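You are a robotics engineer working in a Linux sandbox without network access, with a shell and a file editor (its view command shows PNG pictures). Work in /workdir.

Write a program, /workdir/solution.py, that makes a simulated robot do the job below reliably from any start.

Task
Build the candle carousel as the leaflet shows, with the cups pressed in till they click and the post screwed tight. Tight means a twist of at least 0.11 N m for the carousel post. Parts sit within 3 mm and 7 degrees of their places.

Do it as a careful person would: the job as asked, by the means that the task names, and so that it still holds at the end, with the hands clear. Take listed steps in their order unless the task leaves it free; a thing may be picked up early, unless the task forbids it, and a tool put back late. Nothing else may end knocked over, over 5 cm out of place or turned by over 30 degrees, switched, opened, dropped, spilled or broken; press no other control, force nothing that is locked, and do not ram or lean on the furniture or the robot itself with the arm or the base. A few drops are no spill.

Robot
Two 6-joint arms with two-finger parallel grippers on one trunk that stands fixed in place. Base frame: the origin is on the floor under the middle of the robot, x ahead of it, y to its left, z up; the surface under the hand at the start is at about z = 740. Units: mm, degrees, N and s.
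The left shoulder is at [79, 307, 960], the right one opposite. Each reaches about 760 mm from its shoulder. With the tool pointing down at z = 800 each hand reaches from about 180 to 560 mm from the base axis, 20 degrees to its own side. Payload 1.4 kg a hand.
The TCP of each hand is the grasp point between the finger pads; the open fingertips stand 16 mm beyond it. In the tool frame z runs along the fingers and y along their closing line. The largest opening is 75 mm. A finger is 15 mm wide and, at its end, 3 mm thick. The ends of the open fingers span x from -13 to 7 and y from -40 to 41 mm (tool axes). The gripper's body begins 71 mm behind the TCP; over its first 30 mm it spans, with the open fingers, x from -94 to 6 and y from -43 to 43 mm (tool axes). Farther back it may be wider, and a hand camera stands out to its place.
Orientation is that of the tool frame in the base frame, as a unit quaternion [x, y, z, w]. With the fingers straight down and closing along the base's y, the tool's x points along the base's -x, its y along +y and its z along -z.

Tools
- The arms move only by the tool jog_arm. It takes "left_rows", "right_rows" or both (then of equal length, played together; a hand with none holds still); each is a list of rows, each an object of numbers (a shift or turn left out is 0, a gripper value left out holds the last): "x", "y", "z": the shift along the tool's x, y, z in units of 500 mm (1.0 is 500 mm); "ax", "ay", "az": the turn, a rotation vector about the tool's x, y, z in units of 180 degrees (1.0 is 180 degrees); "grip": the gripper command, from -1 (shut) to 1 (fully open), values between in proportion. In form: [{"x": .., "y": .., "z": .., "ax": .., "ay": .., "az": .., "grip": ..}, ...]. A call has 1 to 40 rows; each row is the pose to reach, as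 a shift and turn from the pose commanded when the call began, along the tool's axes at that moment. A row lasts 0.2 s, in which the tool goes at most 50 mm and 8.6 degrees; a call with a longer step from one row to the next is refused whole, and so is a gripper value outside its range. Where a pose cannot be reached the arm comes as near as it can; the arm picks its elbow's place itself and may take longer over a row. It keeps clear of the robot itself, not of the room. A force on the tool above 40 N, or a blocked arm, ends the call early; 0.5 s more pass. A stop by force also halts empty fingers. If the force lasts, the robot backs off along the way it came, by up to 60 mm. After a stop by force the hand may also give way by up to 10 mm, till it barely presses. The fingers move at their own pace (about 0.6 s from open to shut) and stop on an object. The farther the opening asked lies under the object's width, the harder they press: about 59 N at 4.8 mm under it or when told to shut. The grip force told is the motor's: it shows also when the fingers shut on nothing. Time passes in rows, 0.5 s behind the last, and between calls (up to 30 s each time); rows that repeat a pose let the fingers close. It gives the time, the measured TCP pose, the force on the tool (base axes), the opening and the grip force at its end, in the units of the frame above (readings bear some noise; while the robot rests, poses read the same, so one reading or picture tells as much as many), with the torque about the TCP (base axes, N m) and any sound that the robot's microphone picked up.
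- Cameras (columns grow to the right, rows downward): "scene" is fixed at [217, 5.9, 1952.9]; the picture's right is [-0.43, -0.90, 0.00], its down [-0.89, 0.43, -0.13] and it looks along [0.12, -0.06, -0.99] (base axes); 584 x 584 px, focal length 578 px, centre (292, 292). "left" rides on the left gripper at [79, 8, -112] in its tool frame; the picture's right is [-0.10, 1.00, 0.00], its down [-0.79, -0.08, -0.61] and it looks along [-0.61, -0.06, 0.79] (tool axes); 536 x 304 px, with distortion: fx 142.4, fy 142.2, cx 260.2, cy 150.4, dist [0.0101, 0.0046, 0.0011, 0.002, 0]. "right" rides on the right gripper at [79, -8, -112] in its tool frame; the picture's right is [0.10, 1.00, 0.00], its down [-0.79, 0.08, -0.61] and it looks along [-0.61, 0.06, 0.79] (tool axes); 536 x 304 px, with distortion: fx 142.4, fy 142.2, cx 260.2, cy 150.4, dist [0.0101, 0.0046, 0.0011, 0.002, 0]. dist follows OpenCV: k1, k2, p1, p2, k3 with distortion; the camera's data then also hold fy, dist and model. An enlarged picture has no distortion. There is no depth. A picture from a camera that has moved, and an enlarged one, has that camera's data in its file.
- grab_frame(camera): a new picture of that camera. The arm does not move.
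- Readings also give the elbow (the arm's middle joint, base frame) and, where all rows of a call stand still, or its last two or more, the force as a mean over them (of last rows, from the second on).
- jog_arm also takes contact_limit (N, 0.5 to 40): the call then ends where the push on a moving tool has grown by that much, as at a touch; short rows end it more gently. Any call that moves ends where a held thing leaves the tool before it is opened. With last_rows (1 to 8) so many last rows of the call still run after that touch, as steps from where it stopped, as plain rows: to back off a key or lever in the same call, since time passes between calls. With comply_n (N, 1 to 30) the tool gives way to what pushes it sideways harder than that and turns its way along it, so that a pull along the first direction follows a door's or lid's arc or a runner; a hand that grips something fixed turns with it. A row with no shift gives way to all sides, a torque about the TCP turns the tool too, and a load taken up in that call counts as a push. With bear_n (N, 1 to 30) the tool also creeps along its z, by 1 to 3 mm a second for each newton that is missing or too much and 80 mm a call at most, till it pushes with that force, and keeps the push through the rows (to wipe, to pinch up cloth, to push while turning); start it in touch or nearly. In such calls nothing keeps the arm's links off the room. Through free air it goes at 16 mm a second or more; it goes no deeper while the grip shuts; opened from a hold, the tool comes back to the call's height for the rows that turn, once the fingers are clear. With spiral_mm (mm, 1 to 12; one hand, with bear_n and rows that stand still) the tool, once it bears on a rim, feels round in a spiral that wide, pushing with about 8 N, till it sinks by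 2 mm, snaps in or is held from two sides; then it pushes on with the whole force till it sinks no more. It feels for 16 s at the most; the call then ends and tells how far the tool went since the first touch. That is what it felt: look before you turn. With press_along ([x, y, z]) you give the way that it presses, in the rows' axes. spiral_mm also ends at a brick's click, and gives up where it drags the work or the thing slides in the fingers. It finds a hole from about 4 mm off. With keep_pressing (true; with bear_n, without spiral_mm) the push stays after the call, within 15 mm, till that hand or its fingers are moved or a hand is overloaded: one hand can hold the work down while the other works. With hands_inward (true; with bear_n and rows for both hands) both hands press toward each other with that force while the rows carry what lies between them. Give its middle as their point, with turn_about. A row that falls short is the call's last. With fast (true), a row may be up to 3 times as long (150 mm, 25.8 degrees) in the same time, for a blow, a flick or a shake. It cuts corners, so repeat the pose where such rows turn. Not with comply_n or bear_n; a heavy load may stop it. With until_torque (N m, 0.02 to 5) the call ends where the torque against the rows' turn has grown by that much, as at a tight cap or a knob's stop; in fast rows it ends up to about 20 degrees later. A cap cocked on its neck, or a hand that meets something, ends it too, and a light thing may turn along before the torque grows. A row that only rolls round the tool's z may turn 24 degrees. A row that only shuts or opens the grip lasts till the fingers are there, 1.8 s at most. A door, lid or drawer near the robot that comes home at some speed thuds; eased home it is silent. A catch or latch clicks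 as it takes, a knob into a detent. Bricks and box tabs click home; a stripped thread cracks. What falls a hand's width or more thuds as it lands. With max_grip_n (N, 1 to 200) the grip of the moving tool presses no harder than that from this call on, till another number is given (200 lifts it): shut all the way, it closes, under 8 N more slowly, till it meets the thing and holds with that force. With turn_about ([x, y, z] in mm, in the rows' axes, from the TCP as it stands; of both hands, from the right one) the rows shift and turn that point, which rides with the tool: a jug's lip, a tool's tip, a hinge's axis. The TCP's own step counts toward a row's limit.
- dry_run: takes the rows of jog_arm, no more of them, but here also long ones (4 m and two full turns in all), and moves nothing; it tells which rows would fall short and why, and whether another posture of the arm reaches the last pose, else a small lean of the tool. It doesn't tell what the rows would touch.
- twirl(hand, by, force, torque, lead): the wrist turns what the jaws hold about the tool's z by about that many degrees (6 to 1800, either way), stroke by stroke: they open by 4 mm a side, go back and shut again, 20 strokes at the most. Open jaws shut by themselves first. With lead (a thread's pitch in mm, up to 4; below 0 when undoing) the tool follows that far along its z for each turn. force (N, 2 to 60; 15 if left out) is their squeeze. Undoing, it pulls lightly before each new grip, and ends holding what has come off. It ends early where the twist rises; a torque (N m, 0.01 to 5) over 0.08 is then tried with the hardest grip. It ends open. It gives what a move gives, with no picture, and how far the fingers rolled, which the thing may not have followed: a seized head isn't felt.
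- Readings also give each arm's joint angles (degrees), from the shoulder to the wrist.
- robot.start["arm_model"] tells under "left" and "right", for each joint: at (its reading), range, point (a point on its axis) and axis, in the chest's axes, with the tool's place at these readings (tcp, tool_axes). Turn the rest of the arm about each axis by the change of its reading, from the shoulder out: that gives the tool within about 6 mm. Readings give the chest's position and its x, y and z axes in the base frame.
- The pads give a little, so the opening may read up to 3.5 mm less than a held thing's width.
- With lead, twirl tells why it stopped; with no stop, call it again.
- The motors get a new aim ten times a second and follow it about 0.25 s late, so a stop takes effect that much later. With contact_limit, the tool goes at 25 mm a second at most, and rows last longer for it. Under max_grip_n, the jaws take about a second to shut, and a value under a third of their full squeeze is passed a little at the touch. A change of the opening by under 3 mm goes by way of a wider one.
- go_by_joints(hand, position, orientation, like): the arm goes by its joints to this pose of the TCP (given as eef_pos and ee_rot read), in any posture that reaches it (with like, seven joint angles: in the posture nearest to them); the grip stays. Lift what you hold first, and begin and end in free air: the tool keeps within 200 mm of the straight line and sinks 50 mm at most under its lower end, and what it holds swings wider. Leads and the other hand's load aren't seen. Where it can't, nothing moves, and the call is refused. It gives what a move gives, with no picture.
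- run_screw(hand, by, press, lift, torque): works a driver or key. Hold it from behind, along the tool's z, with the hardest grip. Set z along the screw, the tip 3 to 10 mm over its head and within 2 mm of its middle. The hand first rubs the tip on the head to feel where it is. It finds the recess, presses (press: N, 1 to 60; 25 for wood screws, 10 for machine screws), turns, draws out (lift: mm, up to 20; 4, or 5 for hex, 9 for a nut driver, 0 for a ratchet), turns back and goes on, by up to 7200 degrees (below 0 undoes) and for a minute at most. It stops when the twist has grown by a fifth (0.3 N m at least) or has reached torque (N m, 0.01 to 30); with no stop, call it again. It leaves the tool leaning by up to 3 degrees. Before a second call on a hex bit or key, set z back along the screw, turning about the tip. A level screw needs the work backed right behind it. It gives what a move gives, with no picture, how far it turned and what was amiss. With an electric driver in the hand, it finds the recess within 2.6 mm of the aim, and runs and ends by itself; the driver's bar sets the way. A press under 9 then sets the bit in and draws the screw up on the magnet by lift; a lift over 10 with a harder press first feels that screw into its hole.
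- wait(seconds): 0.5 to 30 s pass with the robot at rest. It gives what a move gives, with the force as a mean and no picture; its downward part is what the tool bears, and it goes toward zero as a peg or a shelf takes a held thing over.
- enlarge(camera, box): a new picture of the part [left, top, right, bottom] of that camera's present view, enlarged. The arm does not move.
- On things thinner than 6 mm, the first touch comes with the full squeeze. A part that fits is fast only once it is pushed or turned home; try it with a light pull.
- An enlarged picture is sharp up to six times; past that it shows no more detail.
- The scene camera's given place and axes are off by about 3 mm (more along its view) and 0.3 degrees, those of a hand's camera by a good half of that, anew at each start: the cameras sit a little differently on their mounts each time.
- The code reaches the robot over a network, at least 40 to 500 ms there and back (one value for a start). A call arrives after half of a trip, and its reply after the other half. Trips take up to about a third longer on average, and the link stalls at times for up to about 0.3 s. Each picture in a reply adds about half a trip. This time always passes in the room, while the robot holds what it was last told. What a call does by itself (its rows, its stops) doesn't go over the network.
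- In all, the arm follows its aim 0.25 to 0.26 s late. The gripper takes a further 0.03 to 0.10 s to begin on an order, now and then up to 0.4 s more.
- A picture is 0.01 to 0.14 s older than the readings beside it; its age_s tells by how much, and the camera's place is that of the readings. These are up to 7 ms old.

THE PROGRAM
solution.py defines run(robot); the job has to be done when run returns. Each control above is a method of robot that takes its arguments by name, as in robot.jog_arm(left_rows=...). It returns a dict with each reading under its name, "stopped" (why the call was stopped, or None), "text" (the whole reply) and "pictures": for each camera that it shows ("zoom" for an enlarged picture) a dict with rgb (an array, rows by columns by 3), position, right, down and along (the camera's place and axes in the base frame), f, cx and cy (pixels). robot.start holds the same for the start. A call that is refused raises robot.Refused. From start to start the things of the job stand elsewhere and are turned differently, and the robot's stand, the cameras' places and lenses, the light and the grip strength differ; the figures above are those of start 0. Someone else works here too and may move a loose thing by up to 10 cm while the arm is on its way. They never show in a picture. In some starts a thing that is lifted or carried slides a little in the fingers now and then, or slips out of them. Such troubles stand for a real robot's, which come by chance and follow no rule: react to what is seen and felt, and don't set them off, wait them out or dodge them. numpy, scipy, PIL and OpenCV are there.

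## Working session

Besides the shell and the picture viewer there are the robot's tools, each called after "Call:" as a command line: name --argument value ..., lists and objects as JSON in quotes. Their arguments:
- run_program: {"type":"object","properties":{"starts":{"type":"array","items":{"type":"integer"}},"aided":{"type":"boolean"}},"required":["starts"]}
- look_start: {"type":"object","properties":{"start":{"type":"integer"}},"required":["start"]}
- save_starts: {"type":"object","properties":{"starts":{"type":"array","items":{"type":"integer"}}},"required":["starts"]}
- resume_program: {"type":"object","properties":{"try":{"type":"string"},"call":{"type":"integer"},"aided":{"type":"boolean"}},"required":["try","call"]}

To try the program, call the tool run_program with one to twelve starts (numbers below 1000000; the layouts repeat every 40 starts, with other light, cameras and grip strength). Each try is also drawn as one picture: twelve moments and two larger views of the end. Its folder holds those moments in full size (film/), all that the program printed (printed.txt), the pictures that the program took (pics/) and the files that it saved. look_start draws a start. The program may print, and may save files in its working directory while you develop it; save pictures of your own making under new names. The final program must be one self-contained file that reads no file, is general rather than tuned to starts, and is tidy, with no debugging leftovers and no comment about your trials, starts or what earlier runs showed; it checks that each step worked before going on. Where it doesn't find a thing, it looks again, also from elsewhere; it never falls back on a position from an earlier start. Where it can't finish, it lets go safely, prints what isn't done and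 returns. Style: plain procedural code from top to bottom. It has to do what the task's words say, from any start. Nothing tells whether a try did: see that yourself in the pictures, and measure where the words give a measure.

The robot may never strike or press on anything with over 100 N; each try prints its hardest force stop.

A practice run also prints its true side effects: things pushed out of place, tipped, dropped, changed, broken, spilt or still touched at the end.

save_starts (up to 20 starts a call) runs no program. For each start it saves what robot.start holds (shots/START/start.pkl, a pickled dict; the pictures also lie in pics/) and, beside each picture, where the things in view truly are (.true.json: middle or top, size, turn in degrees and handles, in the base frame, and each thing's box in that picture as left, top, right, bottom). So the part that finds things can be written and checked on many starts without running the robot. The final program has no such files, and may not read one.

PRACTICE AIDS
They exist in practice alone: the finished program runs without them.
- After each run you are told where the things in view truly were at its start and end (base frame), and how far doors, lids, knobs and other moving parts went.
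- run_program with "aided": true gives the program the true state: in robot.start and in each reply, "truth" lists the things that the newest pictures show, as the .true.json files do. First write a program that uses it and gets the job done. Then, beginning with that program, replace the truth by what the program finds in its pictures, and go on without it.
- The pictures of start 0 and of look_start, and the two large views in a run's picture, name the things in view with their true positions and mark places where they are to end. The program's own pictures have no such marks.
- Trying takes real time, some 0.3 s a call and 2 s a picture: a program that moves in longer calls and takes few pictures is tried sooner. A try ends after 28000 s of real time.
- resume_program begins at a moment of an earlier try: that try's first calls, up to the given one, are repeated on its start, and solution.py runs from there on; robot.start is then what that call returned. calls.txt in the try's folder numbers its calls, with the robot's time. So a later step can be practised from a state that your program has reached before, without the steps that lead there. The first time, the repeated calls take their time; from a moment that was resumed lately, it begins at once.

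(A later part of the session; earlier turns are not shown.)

```bash
cd /workdir && cat src/7_hands.py
```

```text
# ---------------------------------------------------------------- watching the work

def find(thing, picture, reach=5.0, turns=()):
    """The pose and quality with which a thing shows in a picture, near where it is expected or turned by these angles."""
    pose = thing["pose"]
    level = thing["kind"] not in ("vane", "candle") and tilt_of(pose) < 4 and (thing["done"] or not thing["on"])
    prior = shift(*pose[:3, 3]) @ turn(Z, yaw_of(pose)) if level else pose
    spread = (4, 4, 1, 0.15, 0.15, 2) if level else (4, 4, 1, 1.5, 1.5, 2)
    guesses = [prior] + [prior @ turn(Z, degrees) for degrees in turns]
    for radius in np.arange(6.5, reach, 6.5):
        guesses += list(shift(*ring(radius, count=int(radius)).T) @ prior)
    return max((fit(MODELS[thing["kind"]], guess, picture, spread, 5, others(thing)) for guess in guesses),
               key=lambda result: result[1])


def measure(thing, picture, reach=5.0, turns=()):
    """Correct a thing's pose by a picture, and with it that of the carousel if it is built in; tells whether it shows."""
    pose, quality = find(thing, picture, reach, turns)
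    shows = quality > GOOD_FIT - 0.06 * (thing["kind"] == "hub")
    if shows:
        if thing["done"]:
            relocate(root_of(thing), shift(*(pose - thing["pose"])[:3, 3]) @ root_of(thing)["pose"])
        relocate(thing, pose)
    return shows


def sight(hand, thing, reach=5.0, turns=()):
    if state[hand]["load"]:
        relocate(state[hand]["load"], load_pose(hand))
    if not any(measure(thing, snap(hand, corners_of(thing), far + 3), far, turns) for far in (reach, 2 * reach)):
        thing["unsure"] = True
        raise Trouble(f"the {thing['kind']} is not where it was seen")


def load_pose(hand):
    return tool_of(hand) @ state[hand]["in hand"]


def holds(hand):
    return -4.5 < opening_of(hand) - state[hand]["width"] < 2


def sight_load(hand):
    """Find how the part sits between the fingers, where it may have slid or turned; tells whether it shows."""
    arm = state[hand]
    part = arm["load"]
    if not holds(hand):
        raise Trouble(f"the {part['kind']} has slipped from the fingers")
    relocate(part, load_pose(hand))
    picture = snap(hand, corners_of(part), 12)
    pads = picture["tool"] @ shift(z=10)
    results = []
    for slides, pitches in (((0, -5, 5), (0, -10, 10)), ((-9, -3, 3, 9), np.arange(-60, 61, 15))):
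        for x, z, pitch in zip(*grid(slides, slides, pitches)):
            guess = pads @ shift(x, 0, z) @ turn(Y, pitch) @ shift(z=-10) @ arm["in hand"]
            pose, quality = fit(MODELS[part["kind"]], guess, picture, (2, 0.6, 2, 1, 3, 1.5), 3, with_riders(part)[1:], pads)
            results.append((quality - 0.03 * bool(results), pose))
        quality, pose = max(results, key=lambda result: result[0])
        if quality > 0.7:
            break
    if quality > GOOD_FIT:
        arm["in hand"] = inv(picture["tool"]) @ pose
        relocate(part, pose)
    arm["misses"] += quality <= GOOD_FIT
    return quality > GOOD_FIT


def view(thing, distance, again=False):
    """Bring a free hand's camera over a thing; again means from elsewhere than the last times, or with the other hand.

    From straight above, a fallen cup would look the same both ways up, and an upright candle much like an empty hole.
    """
    slant = {"cup": 42 * ("cup" in state["fallen"]), "candle": 25 * (tilt_of(thing["pose"]) < 30)}.get(thing["kind"], 0)
    earlier = thing["views"] = thing["views"][-3:] if again else []
    options = []
    for hand in HANDS:
        postures = [joints for side, joints in earlier if side == hand]
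        cost, joints = viewpoint(hand, middle_of(thing), distance, postures, slant, thing)
        cost += stretch(hand, middle_of(thing), 330) / 4 + 10 * len(postures) + 1000 * bool(state[hand]["load"])
        options.append((cost, hand, joints))
    _, hand, joints = min(options, key=lambda option: option[0])
    earlier.append((hand, go_to(hand, joints)))
    return hand


def match_riders(thing, picture):
    """Turn the base or the hub to where it fits a picture best with what it carries; tells whether it shows."""
    rotor = [rider for hub in all_of("hub") if hub is not thing for rider in with_riders(hub)]
    group = [member for member in with_riders(thing) if not any(member is one for one in rotor)]
    solids = [solid for member in group for solid in moved(MODELS[member["kind"]]["solids"], inv(thing["pose"]) @ member["pose"])]
    model, turns = make_model(solids, MODELS[thing["kind"]]["holes"], 3.0), np.arange(0.0, 360, 10)
    fits = [fit(model, thing["pose"] @ turn(Z, degrees), picture, (4, 4, 2, 0.5, 0.5, 5), 6, others(*group))
            for degrees in turns]
    pose, quality = fits[np.argmax([quality for _, quality in fits] + 0.03 * np.cos(np.radians(turns)))]
    log('riders', thing["kind"], 'q %.2f' % quality, 'turn %.0f' % yaw_of(inv(thing["pose"]) @ pose))  # DEV
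    if quality > GOOD_FIT:
        relocate(thing, thing["pose"] @ turn(Z, yaw_of(inv(thing["pose"]) @ pose)))
    return quality > GOOD_FIT


def look_for(thing, reach, again=False):
    """Look at a thing from close by, and search for it this far round where it is thought to be."""
    kind, before = thing["kind"], thing["pose"]
    picture = snap(view(thing, 130 + MODELS[kind]["radius"] + 1.3 * reach, again), corners_of(thing), reach)
    if thing["on"]:
        return (kind != "hub" or match_riders(thing, picture)) and measure(thing, picture, 10)
    yaws = np.array(RESTING[kind][0][1], float)
    ways = [(shift(*-before[:2, 3]) @ before, yaws - yaws[len(yaws) // 2])]
    ways += resting_ways(kind, picture, middle_of(thing), apart_from(thing), reach) if len(with_riders(thing)) == 1 else []
    pose, quality = recognise(kind, picture, middle_of(thing), apart_from(thing), reach, ways)
    laden = kind == "base" and len(done_of("cup")) > 0
    if quality > CLUES[kind][4] - 0.25 * laden:
        relocate(thing, shift(*pose[:3, 3]) @ turn(Z, yaw_of(pose)) if kind == "base" else pose)
        if not laden or match_riders(thing, picture):
            return True
        relocate(thing, before)
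    return False


def search(thing):
    """Look for a loose thing that is not where it was seen: round about, then all over the table."""
    kind, riders = thing["kind"], with_riders(thing)
    if look_for(thing, 130) and look_for(thing, 20):
        return True
    state["fallen"].add(kind)
    if look_for(thing, 130, True) and look_for(thing, 20):
        return True
    pictures = table_pictures(0)
    things[:] = others(*riders)
    try:
        found = find_all({kind: len(all_of(kind)) + 1}, pictures)
        pose = things.pop()["pose"] if found else thing["pose"]
    finally:
        things.extend(riders)
    relocate(thing, pose)
    return found and (look_for(thing, 20) or look_for(thing, 20, True))


def on_table(part):
    """A part's pose if it had fallen straight down."""
    return shift(z=TABLE - corners_of(part)[:, 2].min()) @ part["pose"]


def come_loose(part):
    """Note that a part is out of its place with all that sat on it, and may lie any way round."""
    for rider in with_riders(part):
        rider.update(on=None, seat=None, done=False, fast=False, unsure=True)
        state["fallen"].add(rider["kind"])


def strayed(part):
    """Whether a part that does not show in its place is found elsewhere; if so, it is noted there."""
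    state["fallen"].add(part["kind"])
    double = add_thing(part["kind"], on_table(part))
    try:
        found = search(double)
    finally:
        things[:] = others(double)
    if found:
        come_loose(part)
        part["pose"] = double["pose"]
    return found


def measure_neighbours(part):
    """From where a part was last looked at, measure the things so close to it that they bear on how it can be taken."""
    hand, balls = part["views"][-1][0], part_balls(part["kind"], part["pose"])
    for thing in others(part, *all_of("leaflet")):
        if not thing["on"] and model_gaps(balls.T[None, :3], balls[:, 3], placed([thing]), 35)[0] < 35:
            measure(thing, snap(hand, corners_of(thing), 18), 15)


def inspect(thing):
    """Find a thing's pose anew, searching for it if it has gone."""
    if not look_for(thing, 20, thing["failures"] > 0):
        if thing["on"]:
            root = root_of(thing)
            if not look_for(root, 20):
                look_for(root, 130, True)
            if not (look_for(thing, 20, True) or look_for(thing, 20, True)):
                strayed(thing)
        elif not (look_for(thing, 20, True) or search(thing)):
            raise Trouble(f"a {thing['kind']} was not found")
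    if thing["kind"] in PARTS and not thing["on"]:
        measure_neighbours(thing)
    thing["unsure"] = False


def check_seat(hand, part):
    """Look whether a part sits in its seat, from where the hand is or else from other places; if not, it is to do again."""
    kind, seen_amiss = part["kind"], 0
    mark = part if kind == "hub" else part["on"]
    for attempt in range(4):
        if attempt:
            hand = view(part, 190, attempt > 1)
        if measure(mark, snap(hand, corners_of(mark), 13), 10):
            if mark is part:
                return
            goal = seat_pose(kind, part["on"], part["seat"])
            relocate(part, goal @ turn(Z, yaw_of(inv(goal) @ part["pose"])) if kind != "vane" else goal @ DROOP)
            pose, quality = find(part, snap(hand, corners_of(part)), 8)
            error = inv(goal) @ pose
            log('sits', kind, 'q %.2f' % quality, error[:3, 3], 'tilt %.1f' % tilt_of(error))  # DEV
            sits = norm(error[:2, 3]) < 5 and abs(error[2, 3]) < PARTS[kind]["within"] and tilt_of(error) < 10
            if quality > GOOD_FIT and sits:
                return
            seen_amiss += quality > 0.8
    if seen_amiss > 1:
        come_loose(part)
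    elif not strayed(part):
        return
    raise Trouble(f"a {kind} does not sit well")


# ---------------------------------------------------------------- taking and placing

def approach(hand, part, grasp, width, hover):
    """Bring the open fingers round a part, correcting by the camera on the way down."""
    set_fingers(hand, width + FINGER_ROOM)
    go_to(hand, joints_for(hand, raised(part["pose"] @ grasp, hover)))
    state[hand].update(width=width, hover=hover, top=tool_of(hand)[2, 3])
    sight(hand, part, 10)
    settle(hand, raised(part["pose"] @ grasp, hover - 4), 3, 25)
    settle(hand, raised(part["pose"] @ grasp, 14), 3)
    sight(hand, part)
    settle(hand, part["pose"] @ grasp, 1.0)


def rise(hand):
    """Go back up to the height from which the hand came down, or as far as the arm reaches."""
    top, state[hand]["top"] = state[hand]["top"], None
    if top is not None:
        path = line_to(hand, raised(tool_of(hand), max(0.0, top - tool_of(hand)[2, 3])))
        drive(hand, path[joint_room(hand, path) > 0], 12.0)


def clasp(hand, part):
    set_fingers(hand, 0)
    if not holds(hand):
        raise Trouble(f"the fingers missed the {part['kind']}")


def unclasp(hand):
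    relax(hand)
    state[hand]["load"] = None
    set_fingers(hand, state[hand]["width"] + FINGER_ROOM)


def comes_along(hand, rack, slot, aside):
    """Whether the camera shows that a rack has been lifted and taken aside by the slot this far from its middle."""
    picture = snap(hand, put(rack["pose"], slab((slot - 70, slot + 70), (-20, 30), (0, 45))))
    far_end = -np.copysign(RACK_END, slot)
    along, share = grid((0, -5, 5), (0, 0.5, 1))
    swing = np.degrees(share * aside / (slot - far_end))
    guesses = rack["pose"] @ shift(far_end + along) @ turn(Z, swing) @ turn(Y, -1.4 * swing) @ shift(-far_end)
    pose, quality = max((fit(MODELS[rack["kind"]], guess, picture, (3, 3, 3, 3, 2, 2), 5, others(rack))
                         for guess in guesses), key=lambda result: result[1])
    log('rack q %.2f' % quality, (put(inv(rack["pose"]) @ pose, [(slot, 0, 26)]) - [slot, 0, 26])[0].round(1));overlay(picture, [(MODELS[rack["kind"]], pose)], f"{picture.get('id', 0):04d}_0_rack {quality:.2f}")  # DEV
    return quality > 0.3 and put(inv(rack["pose"]) @ pose, [(slot, 0, 26)])[0, Y] > aside / 2


def draw_out(hand, vane, rack):
    """Ease a vane out of its slot with a wobble; drawn straight, it may jam there and take the rack along."""
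    grasp, peg = inv(vane["pose"]) @ tool_of(hand), put(vane["pose"], [(0, 0, -6)])[0]
    slot = RACK_SLOTS[np.argmin(abs(RACK_SLOTS - put(inv(rack["pose"]), [peg])[0, X]))]
    relocate(rack, shift(*peg) @ turn(Z, yaw_of(rack["pose"])) @ shift(-slot, 0, -19.6))
    upright = shift(*peg) @ turn(Z, yaw_of(vane["pose"])) @ turn(Y, 1.5)
    start, phase, aside = upright @ shift(z=6) @ grasp, np.linspace(0, 1, 33)[1:], 13
    move(hand, start, 3.0)
    for wobble in (2.5, 4, 5.5):
        roll, pitch, yaw = wobble * np.sin(2 * np.pi * np.outer((3, 4, 5), phase))
        poses = shift(z=13 * phase) @ upright @ turn(X, roll) @ turn(Y, pitch) @ turn(Z, yaw) @ shift(z=6)
        drive(hand, reachable(hand, joints_for(hand, poses @ grasp)), 6.0)
        move(hand, shift(z=20) @ start, 4.0)
        move(hand, shift(*aside * rack["pose"][:2, Y], 20) @ start, 4.0)
        vane["pose"] = tool_of(hand) @ inv(grasp)
        if not comes_along(hand, rack, slot, aside):
            return
        move(hand, shift(z=20) @ start, 4.0)
        move(hand, start, 3.0)
    vane.update(pose=tool_of(hand) @ inv(grasp), unsure=True)
    raise Trouble("a vane sticks in its rack")


def pick(hand, part, grasp, width, hover):
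    approach(hand, part, grasp, width, hover)
    clasp(hand, part)
    for rack in all_of("vane rack") if part["kind"] == "vane" and tilt_of(part["pose"]) < 12 else ():
        if np.all(abs(put(inv(rack["pose"]), [part["pose"][:3, 3]])[0] - [0, 0, 26]) < [RACK_END, 20, 8]):
            draw_out(hand, part, rack)
    part.update(on=None, seat=None)
    state[hand].update({"load": part, "in hand": inv(grasp), "misses": 0})
    state["hub turns"] = 0
    rise(hand)
    sight_load(hand)


def bring_over(hand, goal):
    arm = state[hand]
    go_to(hand, joints_for(hand, raised(goal @ inv(arm["in hand"]), arm["hover"])))
    arm["top"] = tool_of(hand)[2, 3]


def set_down(hand, goal):
    """Put the part in the hand on the table, by feel if it does not show."""
    arm = state[hand]
    part = arm["load"]
    bring_over(hand, goal)
    sight_load(hand)
    settle(hand, raised(goal @ inv(arm["in hand"]), 8), 2.5, 12 + 5 * arm["misses"])
    move(hand, goal @ inv(arm["in hand"]), 3.0, 1.5)
    relocate(part, shift(*(load_pose(hand) - goal)[:2, 3]) @ goal)
    part["moves"] += 1
    unclasp(hand)
    rise(hand)


def nudge(part, hand, start, end, outcome):
    """With shut fingers, sweep a part that cannot be taken as it lies a little way along the table."""
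    part["moves"] += 1
    set_fingers(hand, 0, 10)
    go_to(hand, joints_for(hand, raised(start, 35)))
    planned = middle_of(part)
    measure(part, snap(hand, corners_of(part), 13), 10)
    error = shift(*middle_of(part) - planned)
    state[hand].update(width=0.0, top=tool_of(hand)[2, 3])
    part["unsure"] = True
    settle(hand, error @ start, 2.0)
    move(hand, error @ end, 6.0)
    move(hand, error @ shift(*(start - end)[:3, 3] / 5) @ end)
    relocate(part, outcome)
    rise(hand)


def peek(hand, post):
    """The hub in the hand hides the post, so swing the arm aside for a look, ending with its play on the way back."""
    arm = state[hand]
    move(hand, shift(z=arm["top"] - tool_of(hand)[2, 3]) @ tool_of(hand))
    joints = joints_of(hand)
    swings = np.outer([-1, 1], np.eye(6)[0]) * np.degrees(80 / norm((post["pose"] - arm_root(hand))[:2, 3]))
    swings = np.vstack([swings, joints_for(hand, shift(*ring(80, count=12).T) @ tool_of(hand)) - joints])
    swings = swings[joint_room(hand, joints + 1.3 * swings) > 0]
    gaps = gaps_at(hand, joints + 1.3 * swings, carried_by(hand), others(arm["load"]))[:, 0]
    ahead, beside, _ = put(inv(tool_at(hand, joints + swings)), [middle_of(post)])[:, 0].T
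    hidden = lack(np.maximum(ahead, abs(beside)), 70) - ahead / 20
    swing = swings[np.argmin(hidden + 20 * lack(gaps, 15) + norm(swings[:, 1:], axis=1) / 3)]
    drive(hand, [joints + 1.3 * swing, joints + swing], 20.0)
    try:
        sight(hand, post["on"], 10)
        sight(hand, post)
    finally:
        drive(hand, [joints], 20.0)


def line_up(hand, support, seat, height, within, reach=5.0):
    """Hold the part this high above its seat, correcting by what the camera shows of its support."""
    for attempt in range(4):
        if support["kind"] != "post":
            sight(hand, support, reach)
        elif not attempt:
            peek(hand, support)
        goal = support["pose"] @ shift(z=height) @ seat
        error = as_step(inv(goal) @ load_pose(hand))
        if norm(error[:2]) < within and abs(error[2]) < 3 and norm(error[3:]) < 2:
            return
        move(hand, goal @ inv(state[hand]["in hand"]))


def height_over(hand, support, seat, force):
    """How far the pressed part is above its seat; for the post, which must not be let go too early, the camera tells."""
    pose, quality = find(support, snap(hand, corners_of(support))) if support["kind"] == "base" else (None, 0)
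    log('height by readings %.1f' % ((load_pose(hand) - support["pose"] @ seat)[2, 3] + ARM_FLEX * force))  # DEV
    if quality > GOOD_FIT:
        return (load_pose(hand) - pose @ seat)[2, 3]
    return (load_pose(hand) - support["pose"] @ seat)[2, 3] + ARM_FLEX * force


def push_home(hand, part, support, seat):
    """Lower the part into its seat and press it; tells whether it went in, as a cup shows by its click.

    The soft arm gives way sideways when it is sent deeper than it can go, so it is aimed anew at the height reached.
    """
    kind, clicks = part["kind"], state["clicks"]
    goal = support["pose"] @ seat @ inv(state[hand]["in hand"])
    move(hand, goal, 3.0, 0.0)
    for force in PARTS[kind]["push"] * np.array([1, 1.4, 1.8]):
        gap = (tool_of(hand) - goal)[2, 3]
        if gap > 2.5:
            move(hand, shift(z=gap - 1) @ goal, 3.0, 0.0)
        drive(hand, [], 3.0, force)
        part["fast"] = kind == "cup" and state["clicks"] > clicks
        height = np.nan if kind == "cup" else height_over(hand, support, seat, force)
        log('pushed', kind, force, 'gap %.1f height %.1f' % (gap, height), 'clicks', state["clicks"] - clicks, state["reading"][hand + "_contact_force"])  # DEV
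        if part["fast"] or -8 < height < PARTS[kind]["within"]:
            return True
    return False


def insert(hand, goal, support, number):
    """Put the part in the hand into a seat; if it catches on the rim, lift it and try again a little aside."""
    arm = state[hand]
    part = arm["load"]
    kind, seat = part["kind"], inv(support["pose"]) @ goal
    low = PARTS[kind]["depth"] + 7
    bring_over(hand, goal)
    sight_load(hand)
    line_up(hand, support, seat, arm["hover"] - 4, 2.5, 10)
    for aside in shift(*np.vstack([np.zeros((2, 3)), ring(2.0, count=4)]).T):
        move(hand, support["pose"] @ shift(z=low) @ seat @ inv(arm["in hand"]))
        if not sight_load(hand):
            raise Trouble(f"the {kind} does not show between the fingers")
        line_up(hand, support, aside @ seat, low, 0.8)
        if push_home(hand, part, support, aside @ seat):
            unclasp(hand)
            relocate(part, support["pose"] @ seat)
            part.update(on=support, seat=number, done=kind != "post")
            rise(hand)
            return
        relax(hand)
    arm["misses"] += 1
    support["unsure"] = True
    raise Trouble(f"the {kind} does not go into its seat")


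def stroke(hand, thing, grasps, force, **options):
    """Take hold of a thing, turn it along a row of grasps and let go.

    Tells whether the twist rose and stopped the turn, and how far the hand hung back as it set off, before that is felt.
    """
    clasp(hand, thing)
    tools = thing["pose"] @ grasps
    path = reachable(hand, joints_for(hand, shift(*(tool_of(hand) - tools[0])[:3, 3]) @ tools))
    drive(hand, path[1:3], 4.0, force)
    lag = as_step(tool_of(hand) @ inv(tool_at(hand, path[:3][-1])))[5]
    stopped = follow(hand, path[3:], 4.0, force, **options)
    unclasp(hand)
    if stopped and "torque" not in stopped:
        raise Trouble(f"the {hand} arm was stopped: {stopped}")
    return bool(stopped), lag


def screw(post):
    """Turn the post home stroke by stroke, pressing so that the base stays put, till the twist rises twice running."""
    base = post["on"]
    hand, grasps, width = plan_stroke(post, -200)
    log('strokes', hand, len(grasps), tilt_of(grasps[0]))  # DEV
    approach(hand, post, grasps[0], width, HOVER["post"])
    tight = 0
    for _ in range(3 + 450 // len(grasps)):
        yaw = yaw_of(base["pose"])
        stopped, lag = stroke(hand, post, grasps, 14.0, until_torque=0.18)
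        sight(hand, base, 8, np.arange(-45.0, 45, 7.5))
        slip = wrap(yaw_of(base["pose"]) - yaw)
        tight = tight + 1 if stopped or abs(slip) > 10 else tight + 0.5 if lag > 1.8 else 0
        post["pose"] = post["pose"] @ turn(Z, -slip)
        sight(hand, post)
        height = (post["pose"] - base["pose"])[2, 3]
        log('stroke', 'stopped' * bool(stopped), 'lag %.1f slip %.1f' % (lag, slip), 'height %.1f' % height)  # DEV
        if tight >= 2 and height < 2:
            post.update(pose=base["pose"].copy(), done=True, fast=True)
            rise(hand)
            return
        path = reachable(hand, joints_for(hand, post["pose"] @ grasps))
        drive(hand, path[np.argmin(norm(path - joints_of(hand), axis=1))::-1], 20.0)
        sight(hand, post)
        settle(hand, post["pose"] @ grasps[0], 1.5)
    raise Trouble("the post does not get tight")


def turn_hub(hub, degrees):
    state["hub turns"] += 1
    hand, grasps, width = plan_stroke(hub, degrees)
    approach(hand, hub, grasps[0], width, HOVER["hub"])
    hub["unsure"] = True
    stroke(hand, hub, grasps, 0.0)
    relocate(hub, hub["pose"] @ grasps[-1] @ inv(grasps[0]))
    hub["unsure"] = False
    rise(hand)
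    sight(hand, hub, 5, (-8, 8))
```

```bash
cd /workdir && cat src/4_arm.py
```

```text
# ---------------------------------------------------------------- moving an arm

FRICTION = np.array([0.13, 0.25, 0.2, 0.2, 0.17, 0.2])      # how far each joint stays behind its command
STIFFNESS = np.array([80.0, 80, 80, 11, 10, 10])            # N m per radian
ARM_FLEX = 0.2                                              # mm per N that the readings do not show
FULL_OPENING = 75.0


def call(control, **arguments):
    state["reading"] = getattr(state["robot"], control)(**arguments)
    state["clicks"] += any(sound in state["reading"]["text"].partition("heard:")[2] for sound in ("snap", "click"))
    return state["reading"]


def joints_of(hand):
    return np.delete(state["reading"][hand + "_joint angles"], 2) + state[hand]["offsets"]


def tool_of(hand):
    return tool_at(hand, joints_of(hand))


def opening_of(hand):
    return state["reading"][hand + "_grip_width"]


def row_of(pose):
    step = as_step(pose)
    return dict(zip(("x", "y", "z", "ax", "ay", "az"), map(float, np.r_[step[:3] / 500, step[3:] / 180])))


def subdivide(hand, path, millimetres, degrees):
    """Cut a path of joint angles into steps in which the tool goes no farther than this."""
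    fine = [np.asarray(path[0])]
    for start, end in zip(path, path[1:]):
        tools = tool_at(hand, np.linspace(start, end, 9))
        steps = inv(tools[:-1]) @ tools[1:]
        angles = Rotation.from_matrix(steps[:, :3, :3]).magnitude()
        count = 8 * max(norm(steps[:, :3, 3], axis=1).max() / millimetres, np.degrees(angles.max()) / degrees)
        fine += list(np.linspace(start, end, int(count) + 2)[1:])
    return np.array(fine)


def give(hand, joints, force):
    """How far the soft joints must be sent beyond a posture, to press straight down with the fingertips."""
    nudged = tool_at(hand, joints[..., None, :] + np.vstack([np.zeros(6), np.eye(6) * 0.01]))
    heights = put(nudged, [(0, 0, 10)])[..., 0, 2] / 1000
    return np.degrees(force * (heights[..., :1] - heights[..., 1:]) / np.radians(0.01) / STIFFNESS)


def aim_of(hand):
    """The posture that the next move starts from: in free air the measured one, in touch the one last aimed at."""
    return joints_of(hand) if state[hand]["force"] is None else state[hand]["aim"]


def follow(hand, path, pace=35.0, force=None, **options):
    """Drive through these joint angles, making up for the joints' friction; in touch, press down with a force."""
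    arm = state[hand]
    path = subdivide(hand, [aim_of(hand), *path], pace, min(6.5, pace))
    pushes = give(hand, path, force or 0.0)
    ramp = int(np.ceil(abs((force or 0.0) - (arm["force"] or 0.0)) / 2))
    pushes = np.vstack([np.linspace(arm["push"], pushes[0], ramp + 1), pushes[1:]])
    path = np.vstack([np.tile(path[0], (ramp, 1)), path])
    for first in range(0, len(path) - 1, 36):
        origin = inv(tool_at(hand, path[first] - arm["offsets"] + arm["slack"] + arm["push"]))
        rows = []
        for k in range(first + 1, min(first + 37, len(path))):
            slack = np.clip(arm["slack"] + 3 * (path[k] - path[k - 1]), -FRICTION, FRICTION)
            rows.append(row_of(origin @ tool_at(hand, path[k] - arm["offsets"] + slack + pushes[k])))
            arm.update(aim=path[k], slack=slack, push=pushes[k], force=force)
        if call("jog_arm", **{hand + "_rows": rows + rows[-1:]}, **options)["stopped"]:
            arm.update(slack=np.zeros(6), push=np.zeros(6), force=None)
            return state["reading"]["stopped"]
    return None


def line_to(hand, goal):
    """The joint angles along a straight move of the tool."""
    start = tool_at(hand, aim_of(hand))
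    step = as_step(inv(start) @ goal)
    count = int(max(norm(step[:3]) / 8, norm(step[3:]) / 4)) + 1
    return joints_for(hand, np.array([start @ from_step(step * (k + 1) / count) for k in range(count)]))


def reachable(hand, joints):
    if not np.all(joint_room(hand, joints) > 0):
        raise Trouble(f"the work is out of the {hand} arm's reach")
    return joints


def drive(hand, path, pace, force=None):
    stopped = follow(hand, path, pace, force)
    if stopped:
        raise Trouble(f"the {hand} arm was stopped: {stopped}")


def move(hand, goal, pace=12.0, force=None):
    drive(hand, reachable(hand, line_to(hand, goal)), pace, force)


def settle(hand, goal, within, blocked=6.0):
    """Move straight, then correct by the readings; if the hand stays far behind, something is in its way."""
    for _ in range(3):
        move(hand, goal)
        miss = norm((tool_of(hand) - goal)[:3, 3] * [1, 1, 0.6])
        if miss > blocked:
            state[hand]["force"] = 0.0
            relax(hand)
            raise Trouble(f"something is in the way of the {hand} hand")
        if miss < within:
            return


def relax(hand):
    """Take the push off the hand, leaving it where it has got to."""
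    if state[hand]["force"] is not None:
        follow(hand, [joints_of(hand)], 12.0)


def set_fingers(hand, opening, squeeze=200):
    grip = float(np.clip(2 * opening / FULL_OPENING - 1, -1, 1))
    call("jog_arm", **{hand + "_rows": [dict(grip=grip)]}, max_grip_n=squeeze)
    return opening_of(hand)


# ---------------------------------------------------------------- keeping clear

SHELF_MARGIN = 12.0     # how far the arm's own control keeps from the front of the shelf that carries the arms
SHELF = MODELS["shelf"] = make_model(
    [(slab((-80, 160 + SHELF_MARGIN), (-430, 430), (812, 877)), "dark"), (lathe((45, 877), (45, 1500), count=12), "dark")]
    + [(lathe((58, 877), (58, 1015), count=12) + [60, y, 0], "dark") for y in (-300, 300)], step=30)
FOREARM_BALLS = np.array([(0, 0, 0, 48)] + [(x, 0, ELBOW_OFFSET, 42) for x in (20, 70, 120, 170, 210)], float)
WRIST_BALLS = np.array([(0, -22, 0, 44), (0, 22, 0, 44), (25, 0, 55, 46), (WRIST, 0, 55, 40), (WRIST, 0, 0, 40)]
                       + [(WRIST + x, y, 80, 22) for x, y, _ in ring(19, count=6)], float)
BODY_BALLS = np.array([(x, y, -80, 16) for x in (-72, -44, -16) for y in (-33, -11, 11, 33)]
                      + [(x, y, z, 7.5) for x in (-88, -1) for y in np.linspace(-39, 39, 8) for z in (-64, -78)]
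                      + [(-78, y, -100, 16) for y in (-10, 10)] + [(-44, 0, z, 33) for z in (-110, -138)], float)
CAMERA_BALLS = np.array([(x, 0, -122, 6) for x in range(-5, 70, 12)] + [(86, 0, -122, 11)], float)


def finger_balls(opening):
    """Balls (x, y, z, radius) that fill the fingers, in the tool frame."""
    balls = []
    for z in (14.8, 12.5, 10, 7, 4, 0, -4, -9, -15, -22, -30, -40, -50, -60):
        back = np.interp(z, (-57, -45, -12, 14, 16), (-90, -64, -30, -8, -6))
        inner, outer = np.interp(z, (-60, -12, 14), (2.3, 0.7, 0.25)), np.interp(z, (-60, -12, 15), (27, 7.4, 2.7))
        radius = (outer - inner) / 2
        for x in np.linspace(back + radius, 6.3 - radius, 2 + int((6.3 - back - 2 * radius) / max(4, 1.7 * radius))):
            balls += [(x, side * (opening / 2 + inner + radius), z, radius) for side in (-1, 1)]
    return np.array(balls)


def hand_balls(hand, opening):
    """The whole hand, thickened the more the farther from the fingertips."""
    balls = np.vstack([finger_balls(opening), BODY_BALLS, CAMERA_BALLS + [0, 8 * SIDE[hand], 0, 0]])
    balls[:, 3] += np.interp(norm(balls[:, :3] - [0, 0, 14], axis=1), (0, 60, 160), (0, 1.8, 10))
    return balls


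def part_balls(kind, in_hand):
    points = MODELS[kind]["point"]
    points = put(in_hand, points[np.unique(np.round(points / 5), axis=0, return_index=True)[1]])
    return np.c_[points, np.ones(len(points))]


def centres_of(frames, balls):
    """Where the balls' centres lie with each of the frames; the array runs over frames, axes and balls."""
    return (frames[..., :3, :].reshape(-1, 4) @ np.c_[balls[:, :3], np.ones(len(balls))].T).reshape(-1, 3, len(balls))


def arm_balls(hand, joints, carried):
    """Centres and radii of the balls that fill forearm, wrist and what the wrist carries."""
    _, fore, wrist, tool = links(hand, joints)
    groups = (fore, FOREARM_BALLS), (wrist, WRIST_BALLS), (tool, carried)
    return np.concatenate([centres_of(*group) for group in groups], 2), np.concatenate([balls[:, 3] for _, balls in groups])


def model_gaps(centres, radii, obstacles, far=25.0):
    """For each set of balls, its gap to the nearest of the obstacles (model, pose), as far as this matters."""
    gaps = np.full(len(centres), float(far))
    lows, highs = centres - (radii + far), centres + (radii + far)
    set_low, set_high, ball_low, ball_high = lows.min(2), highs.max(2), lows.min(0).T, highs.max(0).T
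    for model, pose in obstacles:
        for (corners, _), planes in zip(model["solids"], model["planes"]):
            corners = put(pose, corners)
            low, high = corners.min(0), corners.max(0)
            balls = np.flatnonzero(np.all((ball_high > low) & (ball_low < high), 1))
            if len(balls):
                sets = np.flatnonzero(np.all((set_high > low) & (set_low < high), 1))
                near = abs(centres[sets][:, :, balls] - (low + high)[:, None] / 2) - (high - low)[:, None] / 2
                row, ball = np.nonzero(near.max(1) < radii[balls] + far)
                row, ball, planes = sets[row], balls[ball], planes @ inv(pose)
                np.minimum.at(gaps, row, np.max(planes[:, :3] @ centres[row, :, ball].T + planes[:, 3:], 0) - radii[ball])
    return gaps


def placed(some_things):
    return [(MODELS[thing["kind"]], thing["pose"]) for thing in some_things]


def other_hand(hand):
    return HANDS[1 - HANDS.index(hand)]


def parked(hand):
    return joints_for(hand, shift(300, 390 * SIDE[hand], 1060) @ pointing(20 * SIDE[hand], 20))


def gaps_at(hand, joints, carried, around, other_joints=None, far=25.0):
    """For each posture, the arm's gap to things, wall and robot, and its height over the table."""
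    centres, radii = arm_balls(hand, joints, carried)
    heights = np.min(centres[:, Z] - radii, 1) - state["floor"]
    shelf = model_gaps(centres, radii, [(SHELF, np.eye(4))], far)
    gaps = np.min([model_gaps(centres, radii, placed(around), far), np.maximum(shelf, shelf / 5),
                   state["wall"] - np.max(centres[:, Y] + radii, 1)], 0)
    centres, radii = centres[:, :, radii > 14], radii[radii > 14]
    other = other_hand(hand)
    other_joints = parked(other) if other_joints is None else other_joints
    other_centres, other_radii = arm_balls(other, other_joints, hand_balls(other, FULL_OPENING))
    low, high = (centres - radii).min(2), (centres + radii).max(2)
    for centre, radius in zip(other_centres[0].T[other_radii > 14], other_radii[other_radii > 14] + 30):
        sets = np.flatnonzero(np.maximum(low - centre, centre - high).max(1) < radius + far)
        gaps[sets] = np.minimum(gaps[sets], np.min(norm(centres[sets] - centre[:, None], axis=1) - radii, 1) - radius)
    upper = links(hand, joints)[0]
    own = centres[:, :, len(FOREARM_BALLS):] - upper[:, :3, 3:]
    own -= upper[:, :3, 2:3] * np.clip(np.sum(own * upper[:, :3, 2:3], 1, keepdims=True), 0, UPPER_ARM)
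    gaps = np.minimum(gaps, np.min(norm(own, axis=1) - radii[len(FOREARM_BALLS):], 1) - 45)
    return np.c_[gaps, heights]


def carried_by(hand):
    arm = state[hand]
    load = [part_balls(rider["kind"], arm["in hand"] @ inv(arm["load"]["pose"]) @ rider["pose"])
            for rider in (with_riders(arm["load"]) if arm["load"] else [])]
    return np.vstack([hand_balls(hand, opening_of(hand))] + load)


def joint_room(hand, joints):
    """How many degrees a posture is from the nearest joint limit or the stretched elbow."""
    told = joints - state[hand]["offsets"]
    room = np.minimum(told - JOINT_LOW, JOINT_HIGH - told).min(-1)
    return np.nan_to_num(np.minimum(room, 0.55 * (told[..., 2] - 27)), nan=-1.0)


def route(hand, goal):
    """A path of joint angles through free air to the goal posture; where none has wide gaps, narrower ones will do."""
    start, carried, around = joints_of(hand), carried_by(hand), apart_from(state[hand]["load"])
    ends, other_joints = np.array([start, goal]), joints_of(other_hand(hand))
    end_tools, end_gaps = tool_at(hand, ends), gaps_at(hand, ends, carried, around, other_joints)

    def clear(joints, caution=1.0):
        """Close to an end that is tight itself, less is asked for."""
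        away = np.maximum(norm(tool_at(hand, joints)[:, None, :3, 3] - end_tools[:, :3, 3], axis=2) - 12, 0)
        wanted = np.min(end_gaps - 1.5 / caution + caution * away[..., None] * [0.12, 0.4], 1)
        wanted = np.minimum(wanted, caution * np.array([16, 60]))
        return np.all(gaps_at(hand, joints, carried, around, other_joints, 17) >= wanted, 1)

    if clear(subdivide(hand, ends, 8, 3)).all():
        return [goal]
    sideways = shift(*np.vstack([np.zeros(3), ring(50, count=6)]).T)[:, None, None]
    rises = sideways @ shift(z=np.array([10.0, 30, 60, 110, 170, 240]))[:, None] @ end_tools
    backs = end_tools @ shift(z=-np.array([30.0, 70, 130]))[:, None]
    nodes = np.vstack([joints_for(hand, rises[0]).reshape(-1, 6), joints_for(hand, backs).reshape(-1, 6)])
    for count, scatter, caution in ((40, 10, 1), (120, 18, 1), (150, 14, 0.6), (300, 25, 0.35)):
        between = start + dice.uniform(-0.1, 1.1, (count, 1)) * (goal - start)
        nodes = np.vstack([nodes, between + dice.normal([0, -scatter, -scatter / 2, 0, 0, 0], scatter, (count, 6))])
        nodes = np.vstack([nodes, joints_for(hand, rises[1:]).reshape(-1, 6)]) if count == 120 else nodes
        points = nodes[joint_room(hand, nodes) > 2]
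        points = np.vstack([ends, points[clear(points, caution)] if len(points) else points])
        lengths = norm((points[:, None] - points) * [1, 1, 0.8, 0.5, 0.5, 0.4], axis=2) + 5
        lengths += lengths ** 2 / (200 * caution ** 2) * (count > 40)
        checked = set()
        while len(checked) < 2 * count:
            before = dijkstra(lengths, indices=0, return_predecessors=True)[1]
            if before[1] < 0:
                break
            chain = [1]
            while chain[0] != 0:
                chain.insert(0, before[chain[0]])
            for edge in zip(chain, chain[1:]):
                if edge not in checked:
                    checked.add(edge)
                    if not clear(subdivide(hand, points[list(edge)], 8, 3), caution).all():
                        lengths[edge] = lengths[edge[::-1]] = np.inf
                        break
            else:
                log('route', count, len(chain)) if count > 40 else 0  # DEV
                return list(points[chain[1:]])
    raise Trouble(f"no free way for the {hand} arm")


def travel(hand, goal):
    """Take the arm through free air to the goal posture."""
    drive(hand, route(hand, reachable(hand, goal)), 35.0 if state[hand]["load"] is None else 25.0)


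def park(hand):
    if norm(joints_of(hand) - parked(hand)) > 12:
        travel(hand, parked(hand))
```

```bash
cd /workdir && cat src/5_survey.py
```

```text
# ---------------------------------------------------------------- finding the things

def resting(height, pitch=0.0, roll=0.0):
    return shift(z=TABLE + height) @ turn(Y, pitch) @ turn(X, roll)


ALL_ROUND = np.arange(0.0, 360, 12)
# How each kind can lie on the table, the likeliest way first, and the turns that look different.
RESTING = {
    "base": [(resting(BASE_HEIGHT), np.arange(0.0, 90, 7.5))],
    "full rack": [(resting(0), np.arange(0.0, 360, 6))],
    "candle rack": [(resting(0), np.arange(0.0, 360, 6))],
    "vane rack": [(resting(0), np.arange(0.0, 180, 4))],
    "hub": [(resting(17), np.arange(0.0, 60, 7.5)), (resting(26.4, 143), ALL_ROUND[::2])],
    "cup": [(resting(12), [0]), (resting(16, 180), [0]), (resting(13.3, 45.5), ALL_ROUND[::2]),
            (resting(16.1, 116), ALL_ROUND[::2])],
    "candle": [(resting(6.5, 90), ALL_ROUND), (resting(0), [0])],
    "post": [(resting(10, 90), np.arange(0.0, 360, 6)), (resting(0), [0])],
    "vane": [(resting(*way), ALL_ROUND) for way in ((6.2, -4.2, -76.9), (7, -8.3, 90), (18.5, 6.7, 144.5), (26, 0, 0),
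                                                    (11.5, 11, 10), (12, -20, -35), (22, 15, -70), (7, -8.3, -90))],
}
# The colour that gives each kind away, its height, its least area, how far it may lie from the middle,
# and how well the model must fit for a find.
CLUES = {"base": ("brown", 20, 7000, 45, 0.5), "hub": ("brown", 20, 1500, 25, 0.55), "cup": ("brass", 15, 150, 18, 0.55),
         "candle": ("red", 8, 150, 25, 0.68), "post": ("wood", 10, 1000, 50, 0.68), "vane": ("steel", 15, 130, 32, 0.7),
         **dict.fromkeys(("full rack", "candle rack", "vane rack"), ("wood", 25, 2500, 90, 0.55))}
TOPS = {"base": 0, "hub": 0, "vane rack": 25.6, "candle rack": 27.6}     # what a part may have fallen onto
GOOD_FIT = 0.5      # enough where a thing is expected


def corners_of(thing):
    return put(thing["pose"], MODELS[thing["kind"]]["corners"])


def resting_ways(kind, picture, place, around, reach):
    """How a thing that shows near a place may lie: only vanes and what has fallen lie in more than one way."""
    if kind not in state["fallen"]:
        return RESTING[kind] if kind == "vane" else RESTING[kind][:1]
    levels = [TABLE]
    for thing in around:
        if thing["kind"] in TOPS:
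            level = thing["pose"][2, 3] + TOPS[thing["kind"]]
            spot = on_level(picture, project(picture, [place])[0], level)
            levels += [level] if model_gaps(spot[None, :, None], np.zeros(1), placed([thing]), reach)[0] < reach else []
    return [(shift(z=level - TABLE) @ rest, yaws) for level in levels for rest, yaws in RESTING[kind]]


def mistaken(kind, pose, picture, around):
    """Whether a find is only another part of its kind that sits in its rack or in the carousel."""
    middle = put(pose, [MODELS[kind]["middle"]])
    pixel, slack = tuple(project(picture, middle)[0]), 10 / pixel_size(picture, middle[0])
    outlines = [cv2.convexHull(project(picture, corners_of(thing)).astype(np.float32))
                for thing in around if thing["kind"] == kind and thing["on"]]
    return any(cv2.pointPolygonTest(outline, pixel, True) > -slack for outline in outlines)


def shows_bore(pose, picture):
    """Whether what passes for the flat end of a cup's peg is darker than the flange round it, and so is the bore."""
    def lightness(*profile):
        pixels = project(picture, put(pose, lathe(*profile)))[None].astype(np.float32) - 0.5
        return cv2.remap(picture["lab"][..., 0], pixels, None, cv2.INTER_LINEAR)

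    eye = put(inv(pose), [picture["eye"][:3, 3]])[0]
    end, flange = lightness((2, -12), (4, -12), (5.2, -12), (6.2, -12)), lightness((14, -3), (16, -3))
    return eye[Z] < -0.65 * norm(eye) and np.percentile(end, 10) < 0.87 * np.median(flange)


def recognise(kind, picture, place, around, reach=None, ways=None):
    """The pose and quality of the best fitting thing of this kind near a place.

    A disc that fits only fairly may be turned wrongly, and a rod may be off along its length.
    """
    model, best = MODELS[kind], (None, 0.0)
    for rank, (rest, yaws) in enumerate(ways or resting_ways(kind, picture, place, around, 20)):
        turns = turn(Z, np.array(yaws, float))
        middles = put(turns @ rest, [model["middle"]])[:, 0]
        poses = shift(*(on_level(picture, project(picture, [place])[0], middles[0, 2]) - middles).T) @ turns @ rest
        loose = (3, 1.5, 1.5) if tilt_of(rest) < 1 and kind != "base" else (8, 6, 6)
        spread, search = (15, 15, *loose, 15), 2.5 + model["radius"] / 12
        for guess in match(model, poses, picture, reach or CLUES[kind][3], around)[:2]:
            pose, quality = fit(model, guess, picture, spread, search, around)
            disc, rod = kind in ("base", "hub") and tilt_of(pose) < 15, kind in ("post", "candle") and tilt_of(pose) > 50
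            if (disc or rod) and 0.3 - 0.1 * rod < quality < 0.85:
                changes = turns if disc else shift(z=model["radius"] * np.linspace(-1.2, 1.2, 17))
                pose, quality = max((fit(model, changed, picture, spread, search / (1 + disc), around)
                                     for changed in pose @ changes), key=lambda result: result[1])
            if kind == "cup" and shows_bore(pose, picture):
                flipped = fit(model, pose @ turn(X, 180), picture, spread, search, around)
                pose, quality = flipped if flipped[1] > quality - 0.25 else (pose, quality)
            if quality - 0.05 * (rank > 0) > best[1] and not mistaken(kind, pose, picture, around):
                best = pose, quality - 0.05 * (rank > 0)
        if best[1] > 0.85:
            break
    return best


def collect(kind, count, pictures):
    """Add things of one kind that the pictures show, the best seen first, till there are this many."""
    colour, height, area, _, sure = CLUES[kind]
    clues = [(pixels, place, picture) for picture in pictures for pixels, place in patches(picture, colour, height, area)]
    found = []
    for _, place, picture in sorted(clues, key=lambda clue: -clue[0])[:40]:
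        if all(norm(place - seen) > 22 or merit < 0.55 for merit, _, seen in found):
            pose, quality = recognise(kind, picture, place, things)
            if quality > sure:
                found.append((quality - 0.25 * pixel_size(picture, place), pose, place))
    model = MODELS[kind]
    for _, pose, _ in sorted(found, key=lambda entry: -entry[0]):
        middle = put(pose, [model["middle"]])[0]
        apart = all(norm(middle - middle_of(thing)) > 25 for thing in all_of(kind))
        if apart and len(all_of(kind)) < count:
            add_thing(kind, pose)
    return len(all_of(kind)) == count


def screened(thing, eyes):
    """For each of the eyes, the share of a thing that the robot or other things hide."""
    points = MODELS[thing["kind"]]["point"]
    points = put(thing["pose"], points[np.linspace(0, len(points) - 1, 11).astype(int)])
    near = [other for other in apart_from(thing) if norm((middle_of(other) - middle_of(thing))[:2]) < 220]
    return np.mean(np.any([behind(planes @ inv(pose), eyes[:, None], points, 3.0)
                           for model, pose in placed(near) + [(SHELF, np.eye(4))] for planes in model["planes"]], 0), 1)


def viewpoint(hand, point, distance, unlike=(), slant=0.0, thing=None):
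    """The cost and posture for seeing a point from above at this slant, and otherwise than from the given postures."""
    bearing = np.degrees(np.arctan2(*(point - arm_root(hand)[:3, 3])[1::-1]))
    swing, tilt, off_axis, farther = grid(np.arange(-90, 91, 22.5), np.arange(-40, 69, 6), (10, 17, 24),
                                          (1, 1.1, 1.25, 1.45, 1.7, 2.2, 3))
    tools = pointing(bearing + swing, tilt)
    sight = (tools @ turn(Y, -off_axis))[:, :3, 2]
    eyes = point - sight * (distance * farther)[:, None]
    tools[:, :3, 3] = eyes - put(tools, [state[hand]["mount"][:3, 3]])[:, 0]
    joints = joints_for(hand, tools)
    angle = np.degrees(np.arccos(-sight[:, 2]))
    cost = abs(angle - slant) + lack(50, angle) ** 2 / 4 + 50 * (farther - 1) + 0.15 * abs(swing) + 0.2 * off_axis
    for posture in unlike:
        cost += 80 * np.exp(-(norm(joints - posture, axis=1) / 70) ** 2)
    usable, best = np.flatnonzero(joint_room(hand, joints) > 4), (np.inf, np.full(6, np.nan))
    for some in np.array_split(usable[np.argsort(cost[usable])], 1 + len(usable) // 100):
        if len(some) and cost[some[0]] < best[0]:
            gaps = gaps_at(hand, joints[some], carried_by(hand), apart_from(state[hand]["load"]))
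            total = np.where(np.all(gaps > [20, 60 if state["floor"] == TABLE else 0], 1), cost[some], np.inf)
            total += 150 * screened(thing, eyes[some]) if thing else 0
            best = (total.min(), joints[some[total.argmin()]]) if total.min() < best[0] else best
    return best


def go_to(hand, joints):
    park(other_hand(hand))
    travel(hand, joints)
    return joints


def look_at(hand, point, distance, unlike=()):
    return go_to(hand, viewpoint(hand, point, distance, unlike)[1])


def table_pictures(round_number):
    """Pictures that cover the table; each round looks from other places."""
    pictures = []
    for hand in HANDS:
        for x in (230, 400, 570):
            spot = np.array([x, 280 * SIDE[hand], TABLE]) + (dice.uniform(-70, 70, 3) * [1, 1.5, 0] if round_number else 0)
            seen = state.setdefault(("seen from", hand, x), [])
            seen.append(look_at(hand, spot, 340, seen[-2:]))
            pictures += [snap(hand, spot + slab((-110, 160), ys, [0])) for ys in ((-400, 30), (-30, 400))]
    return pictures


def map_table(pictures):
    """Find the table's edges, the wall beside it and the leaflet on it, from where the table's colour shows."""
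    xs, ys = np.arange(60.0, 1040, 4), np.arange(-900.0, 800, 4)
    cells = np.column_stack(grid(xs, ys, [TABLE]))
    blue = np.zeros((len(xs), len(ys)), np.float32)
    for picture in pictures:
        pixels = project(picture, cells).reshape(len(xs), len(ys), 2).astype(np.float32)
        blue = np.maximum(blue, cv2.remap(picture["shares"]["table"] * (1 - picture["hidden"]), pixels, None,
                                          cv2.INTER_LINEAR))
    across, along = ys[(blue > 0.6).sum(0) > 35], xs[(blue > 0.6).sum(1) > 50]
    state["table"] = np.array([[min(along.min(), 170), across.min()], [along.max() + 100, across.max()]])
    state["table seen"] = np.array([[along.min(), across.min()], [along.max(), across.max()]])
    state["wall"] = across.max() + 100
    foot = np.ones((21, 121), np.float32)
    foot[10:, 8:-8] = -1
    best = []
    for yaw in np.arange(-12.0, 13, 2):
        canvas = cv2.warpAffine(np.pad(foot, ((15, 15), (0, 0))), cv2.getRotationMatrix2D((60, 25), yaw, 1), (121, 51))
        _, score, _, (column, row) = cv2.minMaxLoc(cv2.matchTemplate(blue - 0.5, canvas, cv2.TM_CCORR)[100:])
        best.append((score, xs[100 + row + 25] - 6, ys[column + 60], yaw))
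    _, x, y, yaw = max(best)
    add_thing("leaflet", shift(x, y, TABLE) @ turn(Z, yaw))


def find_all(wanted, pictures):
    """Collect the wanted numbers of things; while some are missing, look again from elsewhere."""
    for round_number in range(1, 5):
        if all([len(all_of(kind)) == count or collect(kind, count, pictures) for kind, count in wanted.items()]):
            return True
        if round_number < 4:
            pictures += table_pictures(round_number)
            pictures += [snap("scene", slab((x, x + 330), (y, y + 330), [TABLE])) for x in (150, 450)
                         for y in (-690, -380, -70, 240)] if round_number == 2 else []
    return False


# ---------------------------------------------------------------- calibration

def set_up(robot):
    state.clear()
    things.clear()
    state.update(robot=robot, reading=robot.start, wall=560.0, sightings=[], fallen=set(),
                 clicks=0, table=np.array([[90.0, -850], [1000, 700]]))
    state.update({"carried for": [], "hub turns": 0, "step": None, "part": None, "last trouble": "not all parts were found"})
    for hand in HANDS:
        arm = state[hand] = dict(offsets=np.zeros(6), root=np.zeros(3), slack=np.zeros(6), push=np.zeros(6), force=None,
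                                 load=None, top=None, barred=[])
        arm["mount"] = arm["told mount"] = inv(tool_of(hand)) @ camera_pose(robot.start["pictures"][hand])


def calibrate_camera(hand):
    """Find where the camera really sits on the hand, from how it sees the fingertips."""
    picture = snap(hand, put(tool_of(hand), slab((-30, 6), (-48, 48), (-20, 16))))
    picture["screens"] = []
    model = make_model(finger_solids(opening_of(hand))[:2], step=0.8)
    guesses = picture["tool"] @ shift(*grid((-2.5, 2.5), (-2.5, 2.5), [0]))
    pose, quality = max((fit(model, guess, picture, (3, 3, 3, 0.02, 0.02, 0.02), 4, prior=picture["tool"])
                         for guess in guesses), key=lambda result: result[1])
    if quality > 0.4:
        state[hand]["mount"] = inv(pose) @ picture["eye"]
    return quality > 0.4


def solve_offsets(base):
    """Choose the offsets of the arms' joints and roots so that all sightings agree on a base that lies level.

    Someone may have moved the base between two sightings; that is assumed if it explains them far better.
    """
    hands, joints, seen = map(np.array, zip(*state["sightings"]))

    def sighted(values):
        tools = np.empty_like(seen)
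        for hand, own in zip(HANDS, values[:18].reshape(2, 9)):
            tools[hands == hand] = shift(*own[6:] - state[hand]["root"]) @ tool_at(hand, joints[hands == hand] + own[:6])
        return tools @ seen

    def bases(values):
        x, y, yaw = values[18:].reshape(2, 3).T
        return shift(x, y, TABLE + BASE_HEIGHT) @ turn(Z, yaw)

    def errors(values, unmoved):
        error = inv(bases(values))[(np.arange(len(seen)) >= unmoved).astype(int)] @ sighted(values)
        error = error @ turn(Z, -90 * np.round(yaw_of(error) / 90))
        steps = np.c_[error[:, :3, 3], Rotation.from_matrix(error[:, :3, :3]).as_rotvec(degrees=True)]
        return np.r_[3 * np.arcsinh(steps / [3, 3, 3, 1, 1, 1.3]).ravel(),
                     values[:18] / np.tile([1.5, 2, 2, 3, 3, 3, 6, 6, 5], 2)]

    start = np.ravel([np.r_[state[hand]["offsets"], state[hand]["root"]] for hand in HANDS])
    solutions = []
    for unmoved in range(len(seen)):
        ends = sighted(start)[[0, unmoved]]
        solution = least_squares(errors, np.r_[start, np.c_[ends[:, :2, 3], yaw_of(ends)].ravel()], args=(unmoved,),
                                 ftol=1e-4)
        solutions.append((solution.cost + 25 * (unmoved > 0), solution.x))
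    values = min(solutions, key=lambda entry: entry[0])[1]
    log('costs', np.array([cost for cost, _ in solutions]).round())  # DEV
    for hand, own in zip(HANDS, values[:18].reshape(2, 9)):
        state[hand].update(offsets=own[:6], root=own[6:])
    base["pose"] = bases(values)[1]


def calibrate_arm(hand, base, distances):
    """Look at the base from several sides and distances, and correct the joints' readings by it."""
    postures = [joints + state[hand]["offsets"] for side, joints, _ in state["sightings"] if side == hand]
    before, reach = len(postures), 20 if postures else 50
    sighted = 0
    for distance in distances * 2 + [340] * 2:
        postures.append(look_at(hand, base["pose"][:3, 3], max(distance, 3 * reach), postures))
        picture = snap(hand, corners_of(base), reach)
        pose, quality = recognise("base", picture, middle_of(base), others(base), reach + 25)
        if quality > 0.7:
            pose, quality = fit(MODELS["base"], pose, picture, (30, 30, 30, 10, 10, 10), 2, others(base))
            state["sightings"].append((hand, picture["joints"], inv(picture["tool"]) @ pose))
            solve_offsets(base)
            sighted, reach = sighted + 1, 15
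        else:
            reach = 40 if look_for(base, 130, True) else 110
        if sighted == len(distances):
            return
    if before + sighted < 2:
        raise Trouble(f"the {hand} camera does not see the base well enough")


def survey():
    """Calibrate both arms and find everything on the table."""
    things.clear()
    state["floor"] = TABLE + 232
    for hand in HANDS:
        follow(hand, [joints_of(hand) - [0, 10, 0, 0, 0, 0]])
    for hand in HANDS:
        park(hand)
    for hand in HANDS:
        set_fingers(hand, FULL_OPENING)
        for x in (400, 300, 500):
            look_at(hand, np.array([x, 100 * SIDE[hand], TABLE]), 400)
            if calibrate_camera(hand):
                break
        else:
            raise Trouble(f"the {hand} camera does not see the fingers")
    if not find_all({"base": 1}, [snap("right", slab((280, 680), (-300, 200), [TABLE]))]):
        raise Trouble("the base was not found")
    base = all_of("base")[0]
    base["done"] = True
    for hand, distances in (("right", [340, 340, 400]), ("left", [340, 340, 400, 340]), ("right", [340])):
        calibrate_arm(hand, base, distances)
    state["floor"] = TABLE + 212
    pictures = table_pictures(0)
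    map_table(pictures)
    find_all({"full rack": 1, "vane rack": 1, "hub": 1, "cup": 4, "vane": 6}, pictures)
    if not all_of("full rack"):
        raise Trouble("the rack with the candles was not found")
    rack = all_of("full rack")[0]
    rack["kind"] = "candle rack"
    for kind, seat in [("post", RACKED_POST)] + [("candle", seat) for seat in RACKED_CANDLES]:
        add_thing(kind, rack["pose"] @ seat, rack)
    state["floor"] = TABLE
    for hand in HANDS[::-1]:
        calibrate_arm(hand, base, [220, 220, 260])
```

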